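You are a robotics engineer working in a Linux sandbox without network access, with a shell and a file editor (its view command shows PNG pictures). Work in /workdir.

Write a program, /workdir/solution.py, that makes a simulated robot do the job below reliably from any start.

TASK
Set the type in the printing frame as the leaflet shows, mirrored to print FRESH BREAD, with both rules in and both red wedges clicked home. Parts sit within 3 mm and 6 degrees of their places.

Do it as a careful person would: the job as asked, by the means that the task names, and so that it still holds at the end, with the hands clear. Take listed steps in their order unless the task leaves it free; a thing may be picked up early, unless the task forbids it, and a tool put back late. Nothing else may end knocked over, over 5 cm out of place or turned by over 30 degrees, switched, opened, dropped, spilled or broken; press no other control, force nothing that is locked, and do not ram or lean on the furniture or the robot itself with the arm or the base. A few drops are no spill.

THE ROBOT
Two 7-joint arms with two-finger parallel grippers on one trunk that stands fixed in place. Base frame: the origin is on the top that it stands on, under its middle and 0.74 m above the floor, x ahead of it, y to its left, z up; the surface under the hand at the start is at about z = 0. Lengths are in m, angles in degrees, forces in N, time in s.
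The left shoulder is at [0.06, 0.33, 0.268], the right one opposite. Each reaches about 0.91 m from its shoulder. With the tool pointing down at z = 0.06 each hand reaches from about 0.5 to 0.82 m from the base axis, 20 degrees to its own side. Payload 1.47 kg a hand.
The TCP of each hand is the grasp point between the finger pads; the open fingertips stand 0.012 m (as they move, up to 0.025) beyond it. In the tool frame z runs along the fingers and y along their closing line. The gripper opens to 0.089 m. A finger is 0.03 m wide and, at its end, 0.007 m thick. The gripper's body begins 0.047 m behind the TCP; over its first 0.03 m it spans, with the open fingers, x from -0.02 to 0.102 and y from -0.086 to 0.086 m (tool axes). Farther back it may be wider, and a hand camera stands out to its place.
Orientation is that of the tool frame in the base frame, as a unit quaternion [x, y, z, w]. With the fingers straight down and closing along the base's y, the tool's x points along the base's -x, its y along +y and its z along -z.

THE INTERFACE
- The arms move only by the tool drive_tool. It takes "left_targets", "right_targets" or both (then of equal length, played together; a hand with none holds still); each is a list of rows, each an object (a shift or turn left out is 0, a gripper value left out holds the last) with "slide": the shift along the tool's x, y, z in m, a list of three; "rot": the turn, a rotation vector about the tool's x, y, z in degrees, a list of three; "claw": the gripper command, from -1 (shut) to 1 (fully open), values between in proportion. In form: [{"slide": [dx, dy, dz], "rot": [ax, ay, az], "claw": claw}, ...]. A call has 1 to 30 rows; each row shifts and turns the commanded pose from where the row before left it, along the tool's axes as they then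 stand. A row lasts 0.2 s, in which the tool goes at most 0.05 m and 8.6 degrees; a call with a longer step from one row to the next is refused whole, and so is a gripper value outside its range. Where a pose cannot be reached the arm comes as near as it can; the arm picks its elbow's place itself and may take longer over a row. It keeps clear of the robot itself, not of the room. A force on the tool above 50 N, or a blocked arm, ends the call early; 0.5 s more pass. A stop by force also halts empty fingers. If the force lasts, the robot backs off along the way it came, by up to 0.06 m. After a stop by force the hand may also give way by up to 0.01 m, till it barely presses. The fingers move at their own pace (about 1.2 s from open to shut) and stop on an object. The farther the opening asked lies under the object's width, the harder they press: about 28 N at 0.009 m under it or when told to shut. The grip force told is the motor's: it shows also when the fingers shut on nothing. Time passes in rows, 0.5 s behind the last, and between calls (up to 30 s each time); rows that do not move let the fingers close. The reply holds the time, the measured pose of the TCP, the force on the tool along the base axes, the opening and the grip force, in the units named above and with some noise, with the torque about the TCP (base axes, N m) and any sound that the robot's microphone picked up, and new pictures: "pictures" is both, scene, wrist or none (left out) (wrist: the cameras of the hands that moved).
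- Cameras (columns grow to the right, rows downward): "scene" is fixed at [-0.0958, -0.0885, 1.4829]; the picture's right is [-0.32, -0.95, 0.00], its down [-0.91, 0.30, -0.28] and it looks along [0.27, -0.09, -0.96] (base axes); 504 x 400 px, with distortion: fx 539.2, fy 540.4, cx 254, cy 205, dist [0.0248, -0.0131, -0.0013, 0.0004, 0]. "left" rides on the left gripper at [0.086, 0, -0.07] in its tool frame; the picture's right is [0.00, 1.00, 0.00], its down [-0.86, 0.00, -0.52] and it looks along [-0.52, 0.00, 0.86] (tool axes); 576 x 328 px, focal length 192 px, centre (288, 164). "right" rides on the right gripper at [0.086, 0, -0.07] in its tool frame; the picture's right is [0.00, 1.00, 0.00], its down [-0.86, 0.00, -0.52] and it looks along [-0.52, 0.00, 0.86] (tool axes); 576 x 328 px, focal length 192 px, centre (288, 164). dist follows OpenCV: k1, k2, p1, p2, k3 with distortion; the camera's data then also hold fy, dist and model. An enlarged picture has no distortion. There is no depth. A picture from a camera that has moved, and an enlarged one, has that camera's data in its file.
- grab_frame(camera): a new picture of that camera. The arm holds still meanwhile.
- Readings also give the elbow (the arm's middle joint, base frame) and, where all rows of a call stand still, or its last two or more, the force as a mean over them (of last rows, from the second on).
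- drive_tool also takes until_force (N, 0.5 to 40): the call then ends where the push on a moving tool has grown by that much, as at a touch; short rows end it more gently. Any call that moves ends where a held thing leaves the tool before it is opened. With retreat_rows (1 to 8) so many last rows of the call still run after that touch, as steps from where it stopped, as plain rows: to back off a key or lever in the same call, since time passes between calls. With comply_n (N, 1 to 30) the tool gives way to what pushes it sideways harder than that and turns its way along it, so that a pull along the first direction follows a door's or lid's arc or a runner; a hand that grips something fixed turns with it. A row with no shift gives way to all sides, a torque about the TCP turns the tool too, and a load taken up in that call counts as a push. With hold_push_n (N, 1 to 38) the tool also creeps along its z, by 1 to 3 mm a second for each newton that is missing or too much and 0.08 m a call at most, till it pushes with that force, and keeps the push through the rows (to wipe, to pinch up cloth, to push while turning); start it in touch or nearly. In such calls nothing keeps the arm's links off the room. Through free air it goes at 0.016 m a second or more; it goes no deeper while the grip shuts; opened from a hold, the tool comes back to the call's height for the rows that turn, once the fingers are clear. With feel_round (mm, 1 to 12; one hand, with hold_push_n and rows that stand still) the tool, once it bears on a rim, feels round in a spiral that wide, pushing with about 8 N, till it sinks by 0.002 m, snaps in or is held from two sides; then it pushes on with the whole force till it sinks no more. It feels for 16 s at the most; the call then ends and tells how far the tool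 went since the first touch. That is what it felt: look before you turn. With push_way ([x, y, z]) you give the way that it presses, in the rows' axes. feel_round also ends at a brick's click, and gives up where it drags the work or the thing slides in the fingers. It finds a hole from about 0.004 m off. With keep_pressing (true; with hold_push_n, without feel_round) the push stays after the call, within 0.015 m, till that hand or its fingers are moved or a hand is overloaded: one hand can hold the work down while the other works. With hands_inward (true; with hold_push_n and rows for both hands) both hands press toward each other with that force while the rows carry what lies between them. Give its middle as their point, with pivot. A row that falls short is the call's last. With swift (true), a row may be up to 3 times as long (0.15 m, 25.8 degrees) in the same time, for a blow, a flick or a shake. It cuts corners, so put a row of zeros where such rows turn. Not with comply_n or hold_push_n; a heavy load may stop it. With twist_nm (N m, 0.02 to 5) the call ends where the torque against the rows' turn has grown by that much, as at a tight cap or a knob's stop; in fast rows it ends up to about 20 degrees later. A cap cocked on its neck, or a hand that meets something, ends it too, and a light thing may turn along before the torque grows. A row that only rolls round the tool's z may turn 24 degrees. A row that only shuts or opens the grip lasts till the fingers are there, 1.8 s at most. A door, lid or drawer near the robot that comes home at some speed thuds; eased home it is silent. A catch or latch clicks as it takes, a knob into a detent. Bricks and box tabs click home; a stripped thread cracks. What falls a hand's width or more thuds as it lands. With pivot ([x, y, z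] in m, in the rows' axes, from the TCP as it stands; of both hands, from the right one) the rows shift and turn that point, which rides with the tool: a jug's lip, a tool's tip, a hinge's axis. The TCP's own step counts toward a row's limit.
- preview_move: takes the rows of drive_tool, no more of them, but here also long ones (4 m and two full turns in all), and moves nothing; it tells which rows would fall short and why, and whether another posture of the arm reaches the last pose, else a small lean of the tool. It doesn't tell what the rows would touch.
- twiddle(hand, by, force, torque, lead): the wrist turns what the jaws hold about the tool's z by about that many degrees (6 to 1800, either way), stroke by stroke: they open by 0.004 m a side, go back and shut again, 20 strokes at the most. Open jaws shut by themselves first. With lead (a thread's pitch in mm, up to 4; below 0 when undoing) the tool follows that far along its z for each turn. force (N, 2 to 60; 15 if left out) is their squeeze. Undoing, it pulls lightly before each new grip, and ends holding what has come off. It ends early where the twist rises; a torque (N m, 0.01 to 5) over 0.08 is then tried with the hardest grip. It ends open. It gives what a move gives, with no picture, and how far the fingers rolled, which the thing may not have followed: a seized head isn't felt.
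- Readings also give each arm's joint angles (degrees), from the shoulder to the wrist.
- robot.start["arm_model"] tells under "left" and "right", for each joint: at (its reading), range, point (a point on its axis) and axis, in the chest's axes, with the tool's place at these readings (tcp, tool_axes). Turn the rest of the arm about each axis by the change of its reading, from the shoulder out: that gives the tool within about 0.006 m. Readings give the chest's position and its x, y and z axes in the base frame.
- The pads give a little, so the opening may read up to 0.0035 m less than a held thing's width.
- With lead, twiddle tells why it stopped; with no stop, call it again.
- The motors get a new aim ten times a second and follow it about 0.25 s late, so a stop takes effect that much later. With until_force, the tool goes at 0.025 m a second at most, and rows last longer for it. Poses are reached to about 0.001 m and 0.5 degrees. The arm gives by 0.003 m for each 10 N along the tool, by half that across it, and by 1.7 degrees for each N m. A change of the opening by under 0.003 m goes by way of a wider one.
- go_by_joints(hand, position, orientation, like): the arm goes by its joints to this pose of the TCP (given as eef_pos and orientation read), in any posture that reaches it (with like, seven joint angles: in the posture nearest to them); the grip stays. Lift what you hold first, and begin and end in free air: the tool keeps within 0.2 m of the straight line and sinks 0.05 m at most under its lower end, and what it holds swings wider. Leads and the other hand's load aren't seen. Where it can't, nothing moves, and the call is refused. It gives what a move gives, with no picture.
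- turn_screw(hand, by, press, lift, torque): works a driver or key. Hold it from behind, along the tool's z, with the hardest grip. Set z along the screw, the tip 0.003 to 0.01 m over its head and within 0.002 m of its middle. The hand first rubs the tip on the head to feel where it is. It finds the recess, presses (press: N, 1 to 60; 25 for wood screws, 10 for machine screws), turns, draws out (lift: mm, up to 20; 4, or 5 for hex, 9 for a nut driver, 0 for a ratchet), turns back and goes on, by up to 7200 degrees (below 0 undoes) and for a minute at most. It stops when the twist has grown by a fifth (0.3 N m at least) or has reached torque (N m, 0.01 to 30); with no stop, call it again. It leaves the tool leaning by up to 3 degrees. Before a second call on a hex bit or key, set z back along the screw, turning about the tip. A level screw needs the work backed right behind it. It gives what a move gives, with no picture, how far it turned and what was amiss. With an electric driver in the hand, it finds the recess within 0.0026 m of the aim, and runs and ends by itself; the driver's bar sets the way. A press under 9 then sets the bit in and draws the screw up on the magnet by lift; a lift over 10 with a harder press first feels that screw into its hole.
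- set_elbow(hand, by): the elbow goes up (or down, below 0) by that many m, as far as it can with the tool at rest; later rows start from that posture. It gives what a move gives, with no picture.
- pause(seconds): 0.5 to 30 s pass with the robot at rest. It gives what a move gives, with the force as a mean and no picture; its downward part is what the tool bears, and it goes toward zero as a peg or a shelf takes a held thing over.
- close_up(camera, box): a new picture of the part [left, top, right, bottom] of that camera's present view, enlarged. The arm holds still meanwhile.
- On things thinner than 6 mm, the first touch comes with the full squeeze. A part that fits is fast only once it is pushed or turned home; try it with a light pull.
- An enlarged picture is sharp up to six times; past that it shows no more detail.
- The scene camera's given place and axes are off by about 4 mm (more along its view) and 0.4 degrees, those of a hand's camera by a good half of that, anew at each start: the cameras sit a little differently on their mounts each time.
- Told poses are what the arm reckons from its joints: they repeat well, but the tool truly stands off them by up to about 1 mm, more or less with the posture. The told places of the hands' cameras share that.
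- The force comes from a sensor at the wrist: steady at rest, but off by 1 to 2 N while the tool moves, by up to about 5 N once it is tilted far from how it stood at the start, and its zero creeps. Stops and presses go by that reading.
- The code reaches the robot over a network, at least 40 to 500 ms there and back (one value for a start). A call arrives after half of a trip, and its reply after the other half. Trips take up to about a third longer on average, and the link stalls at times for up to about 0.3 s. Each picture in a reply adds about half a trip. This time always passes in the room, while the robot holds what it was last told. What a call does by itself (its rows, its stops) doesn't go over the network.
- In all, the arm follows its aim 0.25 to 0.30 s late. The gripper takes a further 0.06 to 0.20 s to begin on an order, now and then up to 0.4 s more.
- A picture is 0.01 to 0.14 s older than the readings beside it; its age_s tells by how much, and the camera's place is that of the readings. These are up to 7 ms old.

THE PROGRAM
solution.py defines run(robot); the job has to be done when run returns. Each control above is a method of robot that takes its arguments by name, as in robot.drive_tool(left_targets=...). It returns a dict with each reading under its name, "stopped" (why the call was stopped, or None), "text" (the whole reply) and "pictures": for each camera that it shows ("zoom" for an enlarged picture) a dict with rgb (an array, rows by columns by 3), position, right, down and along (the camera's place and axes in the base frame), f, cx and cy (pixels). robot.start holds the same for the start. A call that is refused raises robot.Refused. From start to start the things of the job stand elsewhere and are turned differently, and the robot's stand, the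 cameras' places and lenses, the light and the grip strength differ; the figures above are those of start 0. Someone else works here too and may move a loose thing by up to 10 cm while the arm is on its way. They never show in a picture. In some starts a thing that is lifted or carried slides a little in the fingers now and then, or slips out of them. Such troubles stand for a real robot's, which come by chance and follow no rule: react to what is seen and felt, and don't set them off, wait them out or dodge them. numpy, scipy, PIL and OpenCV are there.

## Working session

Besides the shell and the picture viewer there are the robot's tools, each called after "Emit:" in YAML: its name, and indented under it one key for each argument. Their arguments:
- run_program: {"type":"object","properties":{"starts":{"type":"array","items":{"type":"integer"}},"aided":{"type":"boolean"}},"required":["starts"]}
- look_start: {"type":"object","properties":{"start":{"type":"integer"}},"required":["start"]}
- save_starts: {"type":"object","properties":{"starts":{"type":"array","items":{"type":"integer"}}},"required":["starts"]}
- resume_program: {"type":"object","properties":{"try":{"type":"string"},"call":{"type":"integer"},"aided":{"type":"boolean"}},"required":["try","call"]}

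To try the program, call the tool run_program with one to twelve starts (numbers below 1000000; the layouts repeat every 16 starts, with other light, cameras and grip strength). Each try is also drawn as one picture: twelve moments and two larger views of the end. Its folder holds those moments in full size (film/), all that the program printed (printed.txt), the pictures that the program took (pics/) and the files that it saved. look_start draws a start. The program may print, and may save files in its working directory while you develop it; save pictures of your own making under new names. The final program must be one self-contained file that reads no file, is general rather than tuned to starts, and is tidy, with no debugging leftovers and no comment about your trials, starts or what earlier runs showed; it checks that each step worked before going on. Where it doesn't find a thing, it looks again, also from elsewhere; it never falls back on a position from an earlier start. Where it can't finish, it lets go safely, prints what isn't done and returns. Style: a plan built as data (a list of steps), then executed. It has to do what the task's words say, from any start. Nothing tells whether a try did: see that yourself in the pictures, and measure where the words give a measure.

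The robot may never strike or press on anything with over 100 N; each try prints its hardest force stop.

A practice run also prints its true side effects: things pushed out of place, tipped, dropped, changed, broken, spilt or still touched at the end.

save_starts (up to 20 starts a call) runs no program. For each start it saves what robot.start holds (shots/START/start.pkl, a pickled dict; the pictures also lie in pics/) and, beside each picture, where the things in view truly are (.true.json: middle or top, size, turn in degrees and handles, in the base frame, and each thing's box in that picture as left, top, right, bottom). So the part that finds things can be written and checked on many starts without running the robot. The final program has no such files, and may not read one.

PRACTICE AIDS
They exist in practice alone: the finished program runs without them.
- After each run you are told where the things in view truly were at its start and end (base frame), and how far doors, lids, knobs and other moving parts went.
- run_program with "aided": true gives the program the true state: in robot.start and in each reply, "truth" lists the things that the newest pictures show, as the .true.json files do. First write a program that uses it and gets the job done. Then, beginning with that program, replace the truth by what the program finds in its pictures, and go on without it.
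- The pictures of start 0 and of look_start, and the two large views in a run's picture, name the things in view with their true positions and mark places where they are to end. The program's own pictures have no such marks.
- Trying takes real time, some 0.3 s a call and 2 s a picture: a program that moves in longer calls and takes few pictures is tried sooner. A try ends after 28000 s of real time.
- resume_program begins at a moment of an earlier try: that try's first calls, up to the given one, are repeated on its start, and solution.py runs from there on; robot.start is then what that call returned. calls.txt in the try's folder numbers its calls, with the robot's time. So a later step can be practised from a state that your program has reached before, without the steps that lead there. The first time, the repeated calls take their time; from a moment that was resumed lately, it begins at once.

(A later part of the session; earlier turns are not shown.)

Emit:
run_program:
  starts: [200,201,202,203,204,205,206,207,208,209,210,211]

```text
start 200: the program ran to its end; ended at 655 s after 545 calls; force stops 0; side effects: none; picture: runs/030_start200/film.png
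truly, at the start (base frame, m): letter f block middle [0.409, -0.292, 0.016], turned -177.0 degrees; letter r block middle [0.378, -0.502, 0.012], turned -10.0 degrees; letter e block middle [0.133, -0.04, 0.012], turned -122.0 degrees; letter s block middle [0.462, 0.024, 0.012], turned -98.0 degrees; letter h block middle [0.237, -0.331, 0.016], turned -92.0 degrees; letter b block middle [0.471, -0.081, 0.012], turned -40.0 degrees; letter r block middle [0.427, -0.392, 0.016], turned 130.0 degrees; letter e block middle [0.205, 0.496, 0.012], turned -115.0 degrees; letter a block middle [0.392, 0.157, 0.012], turned -30.0 degrees; letter d block middle [0.443, 0.395, 0.016], turned 161.0 degrees; line rule middle [0.131, 0.069, 0.012], turned 33.0 degrees; line rule middle [0.322, -0.159, 0.012], turned 0.0 degrees; locking wedge middle [0.311, -0.4, 0.015], turned 14.0 degrees; locking wedge middle [0.472, 0.157, 0.011], turned -116.0 degrees; leaflet middle [0.639, -0.041, 0.133], turned -94.0 degrees; letter k block middle [0.355, 0.253, 0.016], turned -88.0 degrees
truly, at the end (base frame, m): letter f block middle [0.337, -0.069, 0.02], turned -90.0 degrees; letter r block middle [0.283, -0.04, 0.02], turned -90.0 degrees; letter e block middle [0.283, -0.01, 0.02], turned -90.0 degrees; letter s block middle [0.337, 0.02, 0.02], turned -90.0 degrees; letter h block middle [0.336, 0.051, 0.02], turned -90.0 degrees; letter b block middle [0.283, -0.071, 0.02], turned -90.0 degrees; letter r block middle [0.337, -0.04, 0.02], turned -90.0 degrees; letter e block middle [0.338, -0.009, 0.02], turned -90.0 degrees; letter a block middle [0.283, 0.021, 0.02], turned -90.0 degrees; letter d block middle [0.283, 0.054, 0.02], turned -90.0 degrees; line rule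 middle [0.24, -0.007, 0.02], turned -90.0 degrees; line rule middle [0.38, -0.005, 0.02], turned 90.0 degrees; locking wedge middle [0.337, 0.076, 0.019], turned 90.0 degrees; locking wedge middle [0.283, 0.081, 0.019], turned 90.0 degrees; letter o block middle [0.277, 0.397, 0.016], turned -90.0 degrees; type tray middle [0.355, 0.325, 0.006], turned -90.0 degrees
Trouble with the F in the far row: the F sits too deep in the fingers.
FRESH BREAD is set and locked.

start 201: the program ran to its end; ended at 815 s after 553 calls; force stops 0; side effects: none; picture: runs/030_start201/film.png
truly, at the start (base frame, m): letter f block middle [0.293, -0.389, 0.016], turned -111.0 degrees; letter r block middle [0.474, -0.338, 0.012], turned 100.0 degrees; letter e block middle [0.154, -0.218, 0.012], turned 157.0 degrees; letter s block middle [0.402, 0.303, 0.016], turned -144.0 degrees; letter h block middle [0.375, -0.398, 0.016], turned -115.0 degrees; letter b block middle [0.376, -0.286, 0.016], turned -5.0 degrees; letter r block middle [0.229, -0.387, 0.016], turned -6.0 degrees; letter e block middle [0.329, 0.44, 0.012], turned -180.0 degrees; letter a block middle [0.088, 0.047, 0.012], turned 82.0 degrees; letter d block middle [0.241, 0.465, 0.012], turned -54.0 degrees; line rule middle [0.327, 0.09, 0.012], turned -19.0 degrees; line rule middle [0.431, -0.14, 0.012], turned 71.0 degrees; locking wedge middle [0.331, -0.545, 0.011], turned 175.0 degrees; locking wedge middle [0.451, -0.006, 0.011], turned 23.0 degrees; leaflet middle [0.589, -0.089, 0.133], turned -90.0 degrees; printed proof pad middle [0.59, -0.47, 0.003], turned -95.0 degrees
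truly, at the end (base frame, m): letter f block middle [0.287, -0.119, 0.02], turned -90.0 degrees; letter r block middle [0.232, -0.09, 0.02], turned -90.0 degrees; letter e block middle [0.234, -0.06, 0.02], turned -90.0 degrees; letter s block middle [0.287, -0.03, 0.02], turned -90.0 degrees; letter h block middle [0.287, -0.001, 0.02], turned -90.0 degrees; letter b block middle [0.233, -0.121, 0.02], turned -90.0 degrees; letter r block middle [0.287, -0.09, 0.02], turned -90.0 degrees; letter e block middle [0.287, -0.059, 0.02], turned -90.0 degrees; letter a block middle [0.233, -0.028, 0.02], turned -90.0 degrees; letter d block middle [0.233, 0.004, 0.02], turned -90.0 degrees; line rule middle [0.19, -0.056, 0.02], turned 90.0 degrees; line rule middle [0.329, -0.056, 0.02], turned 90.0 degrees; locking wedge middle [0.287, 0.026, 0.019], turned -90.0 degrees; locking wedge middle [0.233, 0.03, 0.019], turned -90.0 degrees; type tray middle [0.305, -0.375, 0.006], turned -90.0 degrees; letter o block middle [0.227, 0.347, 0.016], turned -90.0 degrees
Trouble with the E in the far row: the E is no longer where it was.
FRESH BREAD is set and locked.

start 202: the program ran to its end; ended at 747 s after 532 calls; force stops 0; side effects: none; picture: runs/030_start202/film.png
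truly, at the start (base frame, m): letter f block middle [0.521, 0.026, 0.012], turned 112.0 degrees; letter r block middle [0.424, -0.158, 0.016], turned 16.0 degrees; letter e block middle [0.456, -0.039, 0.012], turned -73.0 degrees; letter s block middle [0.478, 0.091, 0.012], turned -59.0 degrees; letter b block middle [0.425, -0.428, 0.012], turned 68.0 degrees; letter r block middle [0.299, -0.401, 0.012], turned -53.0 degrees; letter e block middle [0.455, 0.527, 0.016], turned 108.0 degrees; letter a block middle [0.468, 0.199, 0.012], turned 128.0 degrees; line rule middle [0.336, 0.284, 0.012], turned -11.0 degrees; line rule middle [0.293, -0.069, 0.012], turned 9.0 degrees; locking wedge middle [0.272, -0.176, 0.015], turned 58.0 degrees; letter p block middle [0.355, -0.153, 0.016], turned -173.0 degrees; leaflet middle [0.661, 0.086, 0.133], turned -90.0 degrees; type tray middle [0.355, -0.225, 0.006], turned -90.0 degrees; letter k block middle [0.38, 0.391, 0.016], turned -81.0 degrees; printed proof pad middle [0.64, -0.32, 0.003], turned -95.0 degrees
truly, at the end (base frame, m): letter f block middle [0.337, 0.031, 0.02], turned -90.0 degrees; letter r block middle [0.337, 0.06, 0.02], turned -90.0 degrees; letter e block middle [0.337, 0.091, 0.02], turned -90.0 degrees; letter s block middle [0.337, 0.12, 0.02], turned -90.0 degrees; letter h block middle [0.336, 0.15, 0.02], turned -90.0 degrees; letter b block middle [0.283, 0.029, 0.02], turned -90.0 degrees; letter r block middle [0.283, 0.06, 0.02], turned -90.0 degrees; letter e block middle [0.283, 0.09, 0.02], turned -90.0 degrees; letter a block middle [0.283, 0.121, 0.02], turned -90.0 degrees; letter d block middle [0.282, 0.154, 0.02], turned -90.0 degrees; line rule middle [0.24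, 0.093, 0.02], turned -90.0 degrees; line rule middle [0.38, 0.095, 0.02], turned 90.0 degrees; locking wedge middle [0.337, 0.176, 0.019], turned 90.0 degrees; locking wedge middle [0.283, 0.181, 0.019], turned 90.0 degrees; letter o block middle [0.286, 0.525, 0.016], turned -83.0 degrees; type tray middle [0.372, 0.463, 0.006], turned -83.0 degrees
FRESH BREAD is set and locked.

start 203: the program ran to its end; ended at 658 s after 481 calls; force stops 0; side effects: none; picture: runs/030_start203/film.png
truly, at the start (base frame, m): letter f block middle [0.307, -0.738, 0.012], turned -39.0 degrees; letter r block middle [0.534, -0.452, 0.012], turned -135.0 degrees; letter e block middle [0.436, -0.462, 0.012], turned -46.0 degrees; letter s block middle [0.445, 0.169, 0.016], turned -170.0 degrees; letter h block middle [0.112, -0.192, 0.012], turned 41.0 degrees; letter b block middle [0.218, -0.639, 0.016], turned -35.0 degrees; letter r block middle [0.162, -0.496, 0.016], turned -100.0 degrees; letter e block middle [0.294, 0.079, 0.016], turned 14.0 degrees; letter a block middle [0.133, -0.11, 0.012], turned -80.0 degrees; letter d block middle [0.413, 0.108, 0.016], turned 21.0 degrees; line rule middle [0.344, -0.055, 0.012], turned 1.0 degrees; line rule middle [0.341, -0.363, 0.012], turned -6.0 degrees; locking wedge middle [0.279, -0.505, 0.015], turned -173.0 degrees; locking wedge middle [0.392, 0.293, 0.015], turned 69.0 degrees; leaflet middle [0.629, -0.176, 0.133], turned -94.0 degrees; letter k block middle [0.353, 0.106, 0.016], turned -70.0 degrees
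truly, at the end (base frame, m): letter f block middle [0.337, -0.269, 0.02], turned -90.0 degrees; letter r block middle [0.283, -0.24, 0.02], turned -90.0 degrees; letter e block middle [0.283, -0.21, 0.02], turned -90.0 degrees; letter s block middle [0.338, -0.18, 0.02], turned -90.0 degrees; letter h block middle [0.337, -0.15, 0.02], turned -90.0 degrees; letter b block middle [0.283, -0.271, 0.02], turned -90.0 degrees; letter r block middle [0.337, -0.24, 0.02], turned -90.0 degrees; letter e block middle [0.337, -0.209, 0.02], turned -90.0 degrees; letter a block middle [0.283, -0.179, 0.02], turned -90.0 degrees; letter d block middle [0.282, -0.146, 0.02], turned -90.0 degrees; line rule middle [0.24, -0.206, 0.02], turned 90.0 degrees; line rule middle [0.38, -0.206, 0.02], turned 90.0 degrees; locking wedge middle [0.337, -0.124, 0.019], turned -90.0 degrees; locking wedge middle [0.283, -0.12, 0.019], turned -90.0 degrees; type tray middle [0.224, -0.551, 0.006], turned -97.0 degrees
FRESH BREAD is set and locked.

start 204: the program ran to its end; ended at 728 s after 547 calls; force stops 0; side effects: none; picture: runs/030_start204/film.png
truly, at the start (base frame, m): letter f block middle [0.451, -0.003, 0.012], turned -53.0 degrees; letter r block middle [0.163, -0.038, 0.012], turned -117.0 degrees; letter e block middle [0.489, -0.152, 0.012], turned 21.0 degrees; letter s block middle [0.158, 0.242, 0.012], turned -74.0 degrees; letter b block middle [0.358, -0.516, 0.012], turned -119.0 degrees; letter r block middle [0.296, -0.227, 0.016], turned -56.0 degrees; letter e block middle [0.24, 0.37, 0.012], turned -147.0 degrees; letter a block middle [0.464, 0.277, 0.016], turned 169.0 degrees; letter d block middle [0.449, 0.129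, 0.012], turned -66.0 degrees; line rule middle [0.307, 0.145, 0.012], turned 5.0 degrees; line rule middle [0.372, -0.148, 0.012], turned 12.0 degrees; locking wedge middle [0.372, -0.346, 0.015], turned 81.0 degrees; locking wedge middle [0.137, 0.156, 0.011], turned -86.0 degrees; letter p block middle [0.376, -0.245, 0.016], turned -174.0 degrees; type tray middle [0.376, -0.317, 0.006], turned -90.0 degrees; printed proof pad middle [0.64, -0.42, 0.003], turned -95.0 degrees
truly, at the end (base frame, m): letter f block middle [0.337, -0.069, 0.02], turned -90.0 degrees; letter r block middle [0.283, -0.04, 0.02], turned -90.0 degrees; letter e block middle [0.337, -0.009, 0.02], turned -90.0 degrees; letter s block middle [0.337, 0.02, 0.02], turned -90.0 degrees; letter h block middle [0.337, 0.05, 0.02], turned -90.0 degrees; letter b block middle [0.284, -0.071, 0.02], turned -90.0 degrees; letter r block middle [0.337, -0.04, 0.02], turned -90.0 degrees; letter e block middle [0.283, -0.009, 0.02], turned -90.0 degrees; letter a block middle [0.283, 0.022, 0.02], turned -90.0 degrees; letter d block middle [0.282, 0.054, 0.02], turned -90.0 degrees; line rule middle [0.24, -0.006, 0.02], turned -90.0 degrees; line rule middle [0.38, -0.006, 0.02], turned 90.0 degrees; locking wedge middle [0.337, 0.076, 0.019], turned 90.0 degrees; locking wedge middle [0.283, 0.081, 0.019], turned 90.0 degrees; letter o block middle [0.323, 0.418, 0.016], turned -95.0 degrees; type tray middle [0.394, 0.34, 0.006], turned -95.0 degrees
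Trouble with the H in the far row: the H is no longer where it was.
Trouble with the H in the far row: the right hand falls short of the H.
FRESH BREAD is set and locked.

start 205: the program ran to its end; ended at 880 s after 717 calls; force stops 0; side effects: none; picture: runs/030_start205/film.png
truly, at the start (base frame, m): letter f block middle [0.51, -0.353, 0.012], turned -55.0 degrees; letter e block middle [0.436, -0.081, 0.012], turned 154.0 degrees; letter s block middle [0.6, 0.204, 0.012], turned 177.0 degrees; letter h block middle [0.29, -0.34, 0.016], turned 55.0 degrees; letter b block middle [0.384, -0.421, 0.016], turned 97.0 degrees; letter r block middle [0.201, -0.376, 0.012], turned -91.0 degrees; letter e block middle [0.11, 0.149, 0.012], turned -120.0 degrees; letter a block middle [0.458, 0.309, 0.016], turned 170.0 degrees; letter d block middle [0.457, 0.202, 0.016], turned 79.0 degrees; line rule middle [0.46, 0.025, 0.012], turned -26.0 degrees; line rule middle [0.406, -0.262, 0.012], turned 163.0 degrees; locking wedge middle [0.14, -0.236, 0.011], turned -101.0 degrees; locking wedge middle [0.179, -0.07, 0.011], turned 170.0 degrees; letter k block middle [0.355, 0.153, 0.016], turned -88.0 degrees; letter p block middle [0.355, -0.353, 0.016], turned -173.0 degrees; type tray middle [0.355, 0.225, 0.006], turned -90.0 degrees
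truly, at the end (base frame, m): letter f block middle [0.337, -0.169, 0.02], turned -90.0 degrees; letter r block middle [0.337, -0.14, 0.02], turned -90.0 degrees; letter e block middle [0.338, -0.109, 0.02], turned -90.0 degrees; letter s block middle [0.338, -0.079, 0.02], turned -90.0 degrees; letter h block middle [0.337, -0.049, 0.02], turned -90.0 degrees; letter b block middle [0.282, -0.171, 0.02], turned -90.0 degrees; letter r block middle [0.283, -0.14, 0.02], turned -90.0 degrees; letter e block middle [0.283, -0.109, 0.02], turned -90.0 degrees; letter a block middle [0.283, -0.078, 0.02], turned -90.0 degrees; letter d block middle [0.283, -0.046, 0.02], turned -90.0 degrees; line rule middle [0.24, -0.106, 0.02], turned -90.0 degrees; line rule middle [0.38, -0.106, 0.02], turned -90.0 degrees; locking wedge middle [0.283, -0.019, 0.019], turned -90.0 degrees; locking wedge middle [0.337, -0.024, 0.019], turned -90.0 degrees; type tray middle [0.355, -0.425, 0.006], turned -90.0 degrees; letter p block middle [0.355, -0.353, 0.016], turned -173.0 degrees
Trouble with the F in the far row: the F is no longer where it was.
Trouble with the rule in the far slot: the rule slipped out of the fingers.
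Trouble with the rule in the near slot: the fingers missed the rule.
FRESH BREAD is set and locked.

start 206: the program ran to its end; ended at 921 s after 571 calls; force stops 0; side effects: none; picture: runs/030_start206/film.png
truly, at the start (base frame, m): letter f block middle [0.463, -0.139, 0.012], turned 151.0 degrees; letter r block middle [0.224, -0.623, 0.012], turned -96.0 degrees; letter e block middle [0.165, -0.097, 0.012], turned -108.0 degrees; letter s block middle [0.471, 0.285, 0.016], turned 63.0 degrees; letter h block middle [0.405, -0.439, 0.016], turned -159.0 degrees; letter b block middle [0.521, -0.317, 0.012], turned -88.0 degrees; letter r block middle [0.304, -0.506, 0.016], turned -81.0 degrees; letter e block middle [0.504, 0.015, 0.012], turned 96.0 degrees; letter a block middle [0.298, 0.272, 0.016], turned 125.0 degrees; letter d block middle [0.386, 0.313, 0.016], turned -178.0 degrees; line rule middle [0.422, -0.006, 0.012], turned 112.0 degrees; line rule middle [0.461, -0.257, 0.012], turned -169.0 degrees; locking wedge middle [0.25, -0.511, 0.015], turned -44.0 degrees; locking wedge middle [0.141, 0.172, 0.011], turned 38.0 degrees; letter k block middle [0.366, 0.194, 0.016], turned -99.0 degrees; letter p block middle [0.355, -0.353, 0.016], turned -173.0 degrees
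truly, at the end (base frame, m): letter f block middle [0.337, -0.169, 0.02], turned -90.0 degrees; letter r block middle [0.337, -0.14, 0.02], turned -90.0 degrees; letter e block middle [0.337, -0.109, 0.02], turned -90.0 degrees; letter s block middle [0.337, -0.08, 0.02], turned -90.0 degrees; letter h block middle [0.337, -0.05, 0.02], turned -90.0 degrees; letter b block middle [0.283, -0.171, 0.02], turned -90.0 degrees; letter r block middle [0.283, -0.14, 0.02], turned -90.0 degrees; letter e block middle [0.283, -0.11, 0.02], turned -90.0 degrees; letter a block middle [0.283, -0.079, 0.02], turned -90.0 degrees; letter d block middle [0.283, -0.046, 0.02], turned -90.0 degrees; line rule middle [0.24, -0.106, 0.02], turned 90.0 degrees; line rule middle [0.38, -0.106, 0.02], turned -90.0 degrees; locking wedge middle [0.337, -0.024, 0.019], turned 90.0 degrees; locking wedge middle [0.283, -0.019, 0.019], turned -90.0 degrees; type tray middle [0.355, -0.425, 0.006], turned -90.0 degrees; letter o block middle [0.318, 0.35, 0.016], turned -101.0 degrees
Trouble with the wedge in the near row: the fingers missed the wedge.
Trouble with the rule in the near slot: the rule lies otherwise than it did.
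FRESH BREAD is set and locked.

start 207: the program ran to its end; ended at 893 s after 579 calls; force stops 0; side effects: none; picture: runs/030_start207/film.png
truly, at the start (base frame, m): letter f block middle [0.081, -0.541, 0.012], turned 84.0 degrees; letter r block middle [0.405, -0.244, 0.012], turned 103.0 degrees; letter e block middle [0.313, -0.608, 0.012], turned -73.0 degrees; letter s block middle [0.415, -0.014, 0.012], turned -87.0 degrees; letter h block middle [0.006, -0.435, 0.012], turned 50.0 degrees; letter b block middle [0.203, -0.619, 0.012], turned 28.0 degrees; letter r block middle [0.425, -0.339, 0.015], turned 86.0 degrees; letter e block middle [0.338, 0.301, 0.016], turned -139.0 degrees; letter a block middle [0.216, 0.413, 0.012], turned 103.0 degrees; letter d block middle [0.038, 0.093, 0.012], turned 107.0 degrees; line rule middle [0.044, -0.16, 0.012], turned -74.0 degrees; line rule middle [0.379, -0.124, 0.012], turned -56.0 degrees; locking wedge middle [0.308, -0.508, 0.015], turned 81.0 degrees; locking wedge middle [0.417, 0.211, 0.011], turned -173.0 degrees; leaflet middle [0.561, -0.096, 0.133], turned -91.0 degrees; letter k block middle [0.255, 0.153, 0.016], turned -88.0 degrees
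truly, at the end (base frame, m): letter f block middle [0.237, -0.169, 0.02], turned -90.0 degrees; letter r block middle [0.237, -0.14, 0.02], turned -90.0 degrees; letter e block middle [0.237, -0.109, 0.02], turned -90.0 degrees; letter s block middle [0.237, -0.08, 0.02], turned -90.0 degrees; letter h block middle [0.236, -0.049, 0.02], turned -90.0 degrees; letter b block middle [0.183, -0.171, 0.02], turned -90.0 degrees; letter r block middle [0.183, -0.14, 0.02], turned -90.0 degrees; letter e block middle [0.183, -0.109, 0.02], turned -90.0 degrees; letter a block middle [0.183, -0.079, 0.02], turned -90.0 degrees; letter d block middle [0.184, -0.046, 0.02], turned -90.0 degrees; line rule middle [0.14, -0.106, 0.02], turned -90.0 degrees; line rule middle [0.28, -0.106, 0.02], turned -90.0 degrees; locking wedge middle [0.183, -0.02, 0.019], turned -90.0 degrees; locking wedge middle [0.237, -0.024, 0.019], turned 90.0 degrees; type tray middle [0.255, -0.425, 0.006], turned -90.0 degrees; letter p block middle [0.255, -0.353, 0.016], turned -173.0 degrees
Trouble with the R in the near row: the R sits too deep in the fingers.
FRESH BREAD is set and locked.

start 208: the program ran to its end; ended at 680 s after 509 calls; force stops 0; side effects: none; picture: runs/030_start208/film.png
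truly, at the start (base frame, m): letter f block middle [0.442, -0.507, 0.016], turned -84.0 degrees; letter r block middle [0.434, -0.594, 0.016], turned -112.0 degrees; letter e block middle [0.183, -0.511, 0.012], turned 30.0 degrees; letter s block middle [0.381, -0.049, 0.012], turned -71.0 degrees; letter h block middle [0.401, -0.713, 0.012], turned 143.0 degrees; letter b block middle [0.235, -0.379, 0.012], turned 166.0 degrees; letter r block middle [0.459, -0.452, 0.016], turned 77.0 degrees; letter e block middle [0.562, 0.123, 0.012], turned -136.0 degrees; letter a block middle [0.338, 0.131, 0.016], turned -49.0 degrees; line rule middle [0.187, -0.081, 0.012], turned 37.0 degrees; line rule middle [0.409, -0.343, 0.012], turned 25.0 degrees; locking wedge middle [0.117, -0.517, 0.011], turned 129.0 degrees; locking wedge middle [0.423, 0.158, 0.015], turned 42.0 degrees; letter k block middle [0.355, 0.053, 0.016], turned -88.0 degrees; type tray middle [0.355, 0.125, 0.006], turned -90.0 degrees; leaflet middle [0.623, -0.241, 0.133], turned -90.0 degrees
truly, at the end (base frame, m): letter f block middle [0.337, -0.269, 0.02], turned -90.0 degrees; letter r block middle [0.283, -0.24, 0.02], turned -90.0 degrees; letter e block middle [0.283, -0.21, 0.02], turned -90.0 degrees; letter s block middle [0.338, -0.18, 0.02], turned -90.0 degrees; letter h block middle [0.337, -0.149, 0.02], turned -90.0 degrees; letter b block middle [0.283, -0.271, 0.02], turned -90.0 degrees; letter r block middle [0.338, -0.24, 0.02], turned -90.0 degrees; letter e block middle [0.337, -0.209, 0.02], turned -90.0 degrees; letter a block middle [0.284, -0.179, 0.02], turned -90.0 degrees; letter d block middle [0.283, -0.147, 0.02], turned -90.0 degrees; line rule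 middle [0.38, -0.206, 0.02], turned 90.0 degrees; line rule middle [0.241, -0.205, 0.02], turned 90.0 degrees; locking wedge middle [0.283, -0.119, 0.019], turned -90.0 degrees; locking wedge middle [0.337, -0.124, 0.019], turned 90.0 degrees; type tray middle [0.355, -0.525, 0.006], turned -90.0 degrees; letter p block middle [0.355, -0.453, 0.016], turned -173.0 degrees
Trouble with the wedge in the near row: the right hand falls short of the wedge.
Trouble with the wedge in the near row: the right hand falls short of the wedge.
FRESH BREAD is set and locked.

start 209: the program ran to its end; ended at 1032 s after 603 calls; force stops 0; side effects: none; picture: runs/030_start209/film.png
truly, at the start (base frame, m): letter f block middle [0.282, -0.174, 0.016], turned 6.0 degrees; letter r block middle [0.388, -0.096, 0.016], turned -56.0 degrees; letter e block middle [0.091, -0.215, 0.012], turned -79.0 degrees; letter s block middle [0.236, 0.473, 0.016], turned 41.0 degrees; letter h block middle [0.064, -0.082, 0.012], turned 158.0 degrees; letter b block middle [0.324, -0.38, 0.012], turned -49.0 degrees; letter r block middle [0.339, -0.266, 0.016], turned -22.0 degrees; letter e block middle [0.112, 0.452, 0.012], turned -14.0 degrees; letter a block middle [0.386, 0.421, 0.016], turned 59.0 degrees; letter d block middle [0.401, 0.562, 0.016], turned -56.0 degrees; line rule middle [0.395, 0.144, 0.012], turned -104.0 degrees; line rule middle [0.38, 0.01, 0.012], turned 3.0 degrees; locking wedge middle [0.515, -0.059, 0.011], turned 72.0 degrees; locking wedge middle [0.397, 0.514, 0.015], turned -88.0 degrees; letter p block middle [0.305, -0.103, 0.016], turned -173.0 degrees; type tray middle [0.305, -0.175, 0.006], turned -90.0 degrees
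truly, at the end (base frame, m): letter f block middle [0.287, 0.081, 0.02], turned -90.0 degrees; letter r block middle [0.287, 0.11, 0.02], turned -90.0 degrees; letter e block middle [0.233, 0.14, 0.02], turned -90.0 degrees; letter s block middle [0.287, 0.17, 0.02], turned -90.0 degrees; letter h block middle [0.287, 0.201, 0.02], turned -89.0 degrees; letter b block middle [0.233, 0.079, 0.02], turned -90.0 degrees; letter r block middle [0.233, 0.11, 0.02], turned -90.0 degrees; letter e block middle [0.287, 0.141, 0.02], turned -90.0 degrees; letter a block middle [0.233, 0.171, 0.02], turned -90.0 degrees; letter d block middle [0.233, 0.203, 0.02], turned -90.0 degrees; line rule middle [0.33, 0.145, 0.02], turned -90.0 degrees; line rule middle [0.19, 0.143, 0.02], turned -90.0 degrees; locking wedge middle [0.233, 0.23, 0.019], turned 90.0 degrees; locking wedge middle [0.287, 0.226, 0.019], turned 91.0 degrees; letter o block middle [0.232, 0.558, 0.016], turned -86.0 degrees; type tray middle [0.315, 0.492, 0.006], turned -86.0 degrees
Trouble with the E in the far row: the E is no longer where it was.
Trouble with the S in the far row: the S is no longer where it was.
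FRESH BREAD is set and locked.

start 210: the program ran to its end; ended at 624 s after 491 calls; force stops 0; side effects: none; picture: runs/030_start210/film.png
truly, at the start (base frame, m): letter f block middle [0.442, -0.614, 0.016], turned -6.0 degrees; letter r block middle [0.295, -0.358, 0.012], turned 142.0 degrees; letter e block middle [0.446, -0.327, 0.012], turned 170.0 degrees; letter s block middle [0.133, -0.006, 0.012], turned 89.0 degrees; letter h block middle [0.521, -0.441, 0.012], turned 164.0 degrees; letter b block middle [0.306, -0.543, 0.016], turned -49.0 degrees; letter r block middle [0.516, -0.567, 0.015], turned -44.0 degrees; letter a block middle [0.291, 0.073, 0.016], turned -3.0 degrees; letter d block middle [0.191, 0.152, 0.016], turned 128.0 degrees; line rule middle [0.416, -0.034, 0.012], turned 2.0 degrees; line rule middle [0.475, -0.199, 0.012], turned -121.0 degrees; locking wedge middle [0.236, -0.365, 0.011], turned -87.0 degrees; locking wedge middle [0.079, 0.091, 0.011], turned 20.0 degrees; leaflet middle [0.663, -0.221, 0.133], turned -91.0 degrees; letter p block middle [0.355, -0.453, 0.016], turned -173.0 degrees; type tray middle [0.355, -0.525, 0.006], turned -90.0 degrees
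truly, at the end (base frame, m): letter f block middle [0.337, -0.269, 0.02], turned -90.0 degrees; letter r block middle [0.338, -0.24, 0.02], turned -90.0 degrees; letter e block middle [0.338, -0.209, 0.02], turned -90.0 degrees; letter s block middle [0.337, -0.18, 0.02], turned -90.0 degrees; letter h block middle [0.337, -0.15, 0.02], turned -90.0 degrees; letter b block middle [0.283, -0.271, 0.02], turned -90.0 degrees; letter r block middle [0.283, -0.24, 0.02], turned -90.0 degrees; letter e block middle [0.283, -0.21, 0.02], turned -90.0 degrees; letter a block middle [0.283, -0.179, 0.02], turned -90.0 degrees; letter d block middle [0.283, -0.147, 0.02], turned -90.0 degrees; line rule middle [0.38, -0.205, 0.02], turned -90.0 degrees; line rule middle [0.24, -0.206, 0.02], turned -90.0 degrees; locking wedge middle [0.337, -0.124, 0.019], turned 90.0 degrees; locking wedge middle [0.283, -0.12, 0.019], turned 90.0 degrees; type tray middle [0.356, -0.525, 0.006], turned -90.0 degrees; letter p block middle [0.356, -0.453, 0.016], turned -173.0 degrees
FRESH BREAD is set and locked.

start 211: the program ran to its end; ended at 1425 s after 794 calls; force stops 0; side effects: none; picture: runs/030_start211/film.png
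truly, at the start (base frame, m): letter f block middle [0.313, 0.028, 0.012], turned -178.0 degrees; letter r block middle [0.39, -0.133, 0.016], turned 114.0 degrees; letter e block middle [0.418, 0.078, 0.012], turned 51.0 degrees; letter s block middle [0.464, 0.236, 0.012], turned 179.0 degrees; letter b block middle [0.47, -0.303, 0.012], turned -153.0 degrees; letter r block middle [0.265, -0.169, 0.016], turned -169.0 degrees; letter e block middle [0.433, 0.585, 0.016], turned 111.0 degrees; letter a block middle [0.238, 0.508, 0.016], turned -105.0 degrees; letter d block middle [0.272, 0.364, 0.012], turned -7.0 degrees; line rule middle [0.405, 0.339, 0.012], turned 153.0 degrees; line rule middle [0.142, 0.083, 0.012], turned 77.0 degrees; locking wedge middle [0.202, -0.279, 0.011], turned -74.0 degrees; locking wedge middle [0.182, 0.206, 0.011], turned -56.0 degrees; leaflet middle [0.649, 0.2, 0.133], turned -90.0 degrees; letter p block middle [0.355, -0.053, 0.016], turned -173.0 degrees; type tray middle [0.355, -0.125, 0.006], turned -90.0 degrees
truly, at the end (base frame, m): letter f block middle [0.337, 0.131, 0.02], turned -90.0 degrees; letter r block middle [0.283, 0.16, 0.02], turned -90.0 degrees; letter e block middle [0.283, 0.19, 0.02], turned -90.0 degrees; letter s block middle [0.337, 0.221, 0.02], turned -90.0 degrees; letter h block middle [0.337, 0.251, 0.02], turned -90.0 degrees; letter b block middle [0.282, 0.129, 0.02], turned -90.0 degrees; letter r block middle [0.337, 0.16, 0.02], turned -90.0 degrees; letter e block middle [0.336, 0.191, 0.02], turned -90.0 degrees; letter a block middle [0.282, 0.221, 0.02], turned -90.0 degrees; letter d block middle [0.283, 0.253, 0.02], turned -90.0 degrees; line rule middle [0.38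, 0.194, 0.02], turned 90.0 degrees; line rule middle [0.24, 0.194, 0.02], turned 90.0 degrees; locking wedge middle [0.337, 0.276, 0.019], turned -90.0 degrees; locking wedge middle [0.283, 0.281, 0.019], turned -89.0 degrees; letter o block middle [0.26, 0.604, 0.016], turned -89.0 degrees; type tray middle [0.339, 0.534, 0.006], turned -89.0 degrees
Trouble with the wedge in the far row: the wedge slipped out of the fingers.
Trouble with the wedge in the near row: the wedge slipped out of the fingers.
FRESH BREAD is set and locked.
```

```bash
cd /workdir/runs; for r in 205 206; do echo "=== $r"; cut -c1-210 030_start$r/log.txt | grep -v "identify.*None" | grep -B7 -A14 "^## Trouble.*\(rule\|wedge\)"; done
```

```text
=== 205
> pick (Move(0.1 left Hold(kind='rule', face='foot', turn=180, pitch=0, slant=0, depth=0.007, slide=0.0) <0.4613 0.0259 -0.0012 y-26.5 t0.0> <0.3807 -0.1052 0.0080 y-90.0 t0.0>)) t=576 cpu=37 sw [1, 19]
    drive 6 {'until_force': 6} <0.4604 0.0266 0.0386 y154.0 t179.9> F [-0.1, 0.4, 0.3] w 0.0227  
> insert (left, the rule in the far slot) t=589 cpu=38 sw [39, 19]
    fit sight_load rule pic 174 [ 0.11  0.95 -0.24] [-0.46  0.4   0.05] sup 0.97
    fit sight_frame frame pic 175 [-0.16 -0.03  0.44] [-0.18  0.06  0.16] sup 0.40
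    drive 4 {'until_force': 6} <0.3794 -0.1046 0.0738 y89.8 t179.5> F [0.0, 0.5, 0.2] w 0.0 row 1 (left hand): the held thing left the tool 
    drive 22 {'until_force': 4} <0.3791 -0.1049 0.0467 y89.8 t179.4> F [-0.3, 0.5, 0.5] w 0.0  
## Trouble with the rule in the far slot: the rule slipped out of the fingers.
> find_parts ([ 0.38 -0.1   0.05]) t=601 cpu=38 sw [48, 19]
> examine (type, [ 0.4  -0.11  0.01]) t=613 cpu=40 sw [12, 76]
> examine (type, [ 0.4  -0.1   0.01]) t=613 cpu=40 sw [12, 76]
> pick (Move(0.2 right Hold(kind='rule', face='foot', turn=0, pitch=0, slant=0, depth=0.007, slide=0.0) <0.4059 -0.2593 -0.0010 y163.0 t0.0> <0.3807 -0.1052 0.0080 y-90.0 t0.0>)) t=613 cpu=41 sw [12, 76]
    drive 7 {'until_force': 6} <0.4067 -0.2612 0.0374 y162.6 t179.9> F [0.1, -0.5, 0.0] w 0.0224  
> insert (right, the rule in the far slot) t=627 cpu=41 sw [12, 74]
    fit sight_load rule pic 188 [-0.11  0.45  0.13] [-0.02 -0.03  0.01] sup 0.97
    fit sight_frame frame pic 189 [ 0.1  -0.17 -0.39] [-0.03  0.05  0.09] sup 0.80
    drive 4 {'until_force': 6} <0.3804 -0.1056 0.0683 y-89.8 t179.8> F [-0.1, -0.2, 0.8] w 0.0119 row 3 (right hand): TOUCH 
    drive 18 {'until_force': 4} <0.3805 -0.1052 0.0681 y-89.8 t179.8> F [-0.3, -0.7, 1.2] w 0.0119 row 3 (right hand): TOUCH 
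    drive 3 {'hold_push_n': 8, 'feel_round': 2.5} <0.3793 -0.1060 0.0445 y-90.0 t179.2> F [0.2, -0.6, 1.1] w 0.0119 row 3 (right hand): it sank and bears again, or is held from two sides ['the right tool went s
    drive 7 {'until_force': 4} <0.3794 -0.1060 0.0445 y-90.0 t179.2> F [0.0, -0.3, 0.5] w 0.0119 row 3 (right hand): TOUCH 
  < insert  -> Part(rule <0.3801 -0.1054 0.0076 y-90.0 t0.8>)
    fit sight_frame frame pic 190 [ 0.2  -0.08 -0.18] [-0.01  0.06  0.03] sup 0.77
    fit shows_seated rule pic 191 [-0.29  0.05  1.39] [-0.24 -0.28 -0.02] sup 1.00
  < sits_well (right, the rule in the far slot) -> True
> set_part (the rule in the near slot) t=645 cpu=41 sw [12, 77]
> find_parts (None) t=650 cpu=41 sw [12, 24]
> pick (Move(0.6 right Hold(kind='rule', face='foot', turn=0, pitch=0, slant=0, depth=0.007, slide=0.0) <0.2344 -0.4630 0.0003 y89.6 t3.5> <0.2406 -0.1052 0.0080 y-90.0 t0.0>)) t=650 cpu=41 sw [12, 24]
    drive 7 {'until_force': 6} <0.2324 -0.4646 0.0375 y90.2 t179.8> F [0.2, -0.5, -0.2] w 0.0227  
## Trouble with the rule in the near slot: the fingers missed the rule.
> find_parts ([ 0.23 -0.46  0.  ]) t=662 cpu=42 sw [12, 28]
  < identify (right, type, [ 0.35 -0.35  0.  ]) -> Part(P <0.3561 -0.3518 0.0038 y-173.1 t0.4>)
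> examine (type, [ 0.23 -0.46  0.  ]) t=688 cpu=45 sw [12, 42]
    fallen rule [203, 204, 205, 206] 0.572 near end <0.2599 -0.4611 -0.0014 y86.3 t3.6> | near end 0.597 t15, near end 0.572 t2, near end 0.572 t4, near end 0.570 t2, near end 0.310 t2, near end 0.278 t4, foot 
  < identify (right, type, [0.36 0.16 0.  ]) -> Part(K <0.3564 0.1547 0.0027 y-87.9 t0.3>)
  < identify (right, type, [0.36 0.16 0.  ]) -> Part(K <0.3563 0.1546 0.0028 y-87.9 t0.4>)
> examine (type, [ 0.42 -0.1   0.  ]) t=717 cpu=64 sw [12, 32]
    fallen rule [225, 226, 227, 228] 0.962 near end <0.4300 -0.1114 0.0004 y99.2 t0.5> | near end 0.963 t2, near end 0.962 t1, near end 0.855 t3, near end 0.854 t1, foot 0.451 t3, foot 0.451 t3, foot 0.365 t2
> pick (Move(11.8 right Hold(kind='rule', face='far end', turn=180, pitch=-30, slant=0, depth=0.007, slide=0.0) <0.4189 -0.1132 0.0064 y-109.6 t90.0> <0.4700 -0.1012 0.0801 y-90.0 t90.0>)) t=757 cpu=77 sw [6, 5
    sketch rule [229] {'height': 0.0005} 0.975 near end <0.4295 -0.1128 0.0005 y99.2 t1.6>
    drive 7 {'until_force': 6} <0.4340 -0.1252 0.0305 y99.1 t150.1> F [2.4, -1.1, 1.7] w 0.0332  
> put_down (right, <0.4700 -0.1012 0.0801 y-90.0 t90.0>) t=785 cpu=77 sw [6, 39]
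    HIGH CARRY 0.1412034285714286 [  28.77    0.43    0.08 -109.61] -> [ 31.99   0.46   0.14 -31.99]
    drive 14 {'until_force': 4} <0.4467 -0.0900 0.0935 y-180.0 t119.8> F [0.6, -0.4, 0.5] w 0.0232 row 13 (right hand): TOUCH 
=== 206
    fit shows_seated wedge pic 145 [-0.3   0.2   1.06] [-0.13 -0.08 -0.11] sup 1.00
  < sits_well (right, the wedge in the far row) -> True
> set_part (the wedge in the near row) t=635 cpu=32 sw [14, 70]
> find_parts (None) t=642 cpu=32 sw [14, 20]
> pick (Move(2.1 left Hold(kind='wedge', face='foot', turn=180, pitch=0, slant=0, depth=0.007, slide=0.0) <0.1413 0.1720 -0.0002 y-141.6 t0.0> <0.2829 -0.0188 0.0080 y-90.0 t0.0>)) t=642 cpu=32 sw [14, 20]
  < identify (left, wedge, [ 0.14  0.17 -0.  ]) -> Part(wedge <0.1416 0.1720 -0.0001 y37.8 t0.4>)
    drive 6 {'until_force': 6} <0.1463 0.1764 0.0381 y37.9 t179.9> F [-0.3, 0.2, -0.7] w 0.0469  
## Trouble with the wedge in the near row: the fingers missed the wedge.
    straighten left [37.6, -78.9, -43.8, 131.6, -61.0, 105.1, 53.7] -> [-80.0, -38.5, 19.3, 137.8, 15.3, 64.6, -13.0] 4.3s None
> find_parts ([ 0.14  0.17 -0.  ]) t=675 cpu=32 sw [19, 20]
> examine (wedge, [0.1  0.13 0.  ]) t=682 cpu=33 sw [40, 20]
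    fallen wedge [150, 151, 152, 153] 0.997 foot <0.0957 0.1364 0.0000 y37.4 t0.5> | foot 0.997 t2, foot 0.997 t1, foot 0.997 t1, foot 0.997 t0, foot 0.997 t0, left side 0.984 t7, left side 0.983 t7
> examine (type, [0.3  0.24 0.  ]) t=714 cpu=42 sw [8, 82]
> examine (type, [0.3  0.24 0.  ]) t=714 cpu=42 sw [8, 82]
> pick (Move(4.8 left Hold(kind='wedge', face='foot', turn=180, pitch=0, slant=0, depth=0.007, slide=0.0) <0.0957 0.1364 0.0000 y37.4 t0.0> <0.2829 -0.0188 0.0080 y-90.0 t0.0>)) t=729 cpu=42 sw [8, 19]
  < identify (left, wedge, [0.1  0.14 0.  ]) -> Part(wedge <0.0959 0.1367 -0.0000 y37.4 t0.0>)
    drive 6 {'until_force': 6} <0.0911 0.1332 0.0375 y-142.4 t180.0> F [-0.3, 0.0, -0.9] w 0.0473  
> insert (left, the wedge in the near row) t=748 cpu=42 sw [33, 19]
    fit sight_load wedge pic 155 [-1.88  1.02 -0.14] [-0.21 -0.49  0.14] sup 1.00
    fit sight_frame frame pic 156 [ 0.59  0.25 -0.09] [-0.08 -0.   -0.16] sup 0.93
    drive 4 {'until_force': 6} <0.2825 -0.0151 0.0614 y89.6 t179.5> F [-0.3, -0.1, -1.1] w 0.036  
    settle [ 0.03 -0.42 -0.17] [ 0.03 -0.    0.12] 2.2s
--
    fit sight_frame frame pic 162 [0.01 0.05 0.4 ] [-0.01 -0.   -0.05] sup 0.81
    fit shows_seated rule pic 163 [-0.57 -0.52  0.53] [-0.46  0.59  0.07] sup 1.00
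  < sits_well (right, the rule in the far slot) -> True
> set_part (the rule in the near slot) t=820 cpu=44 sw [19, 97]
    straighten right [-158.7, 63.6, 135.0, 133.1, -50.2, 88.6, 44.2] -> [-79.7, -37.5, 19.0, 137.2, 14.7, 64.6, -12.5] 3.6s None
> find_parts (None) t=831 cpu=44 sw [19, 19]
> pick (Move(3.7 left Hold(kind='rule', face='foot', turn=180, pitch=0, slant=-28, depth=0.007, slide=0.0) <0.4225 -0.0056 -0.0007 y-67.9 t0.0> <0.2600 0.0600 0.0000 y-0.0 t0.0>)) t=831 cpu=46 sw [19, 19]
## Trouble with the rule in the near slot: the rule lies otherwise than it did.
> find_parts (None) t=842 cpu=46 sw [49, 19]
> pick (Move(6.7 left Hold(kind='rule', face='foot', turn=180, pitch=-24, slant=-15, depth=0.007, slide=0.0) <0.4205 -0.0060 -0.0017 y-68.3 t0.0> <0.2600 0.0600 0.0000 y-0.0 t0.0>)) t=842 cpu=47 sw [49, 19]
    drive 7 {'until_force': 6} <0.4307 -0.0111 0.0322 y118.5 t151.7> F [-0.5, 0.5, -0.2] w 0.0228  
> put_down (left, <0.2600 0.0600 0.0000 y-0.0 t0.0>) t=856 cpu=47 sw [40, 19]
    drive 15 {'until_force': 4} <0.2706 0.0606 0.0343 y179.9 t155.4> F [-0.5, 0.3, 0.2] w 0.0119 row 15 (left hand): TOUCH 
> find_parts (None) t=869 cpu=47 sw [43, 19]
> pick (Move(0.1 left Hold(kind='rule', face='foot', turn=180, pitch=0, slant=0, depth=0.007, slide=0.0) <0.2600 0.0600 0.0000 y-0.0 t0.0> <0.2400 -0.1054 0.0080 y-90.0 t0.0>)) t=869 cpu=47 sw [43, 19]
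    drive 7 {'until_force': 6} <0.2622 0.0610 0.0373 y179.5 t179.9> F [-0.4, -0.1, -1.1] w 0.0228  
> insert (left, the rule in the near slot) t=883 cpu=48 sw [49, 19]
    fit sight_load rule pic 167 [-0.44  0.21 -0.13] [-0.03  0.63 -0.08] sup 0.96
    fit sight_frame frame pic 168 [-0.35  0.32  0.15] [-0.05 -0.01 -0.1 ] sup 0.71
    drive 4 {'until_force': 6} <0.2404 -0.1052 0.0604 y89.8 t179.4> F [-0.4, -0.1, -1.2] w 0.0119  
    settle [ 0.24 -0.28  0.06] [0.02 0.   0.14] 5.9s
    drive 10 {'until_force': 4} <0.2405 -0.1053 0.0491 y89.8 t179.3> F [-0.7, 0.1, -1.4] w 0.0119  
```

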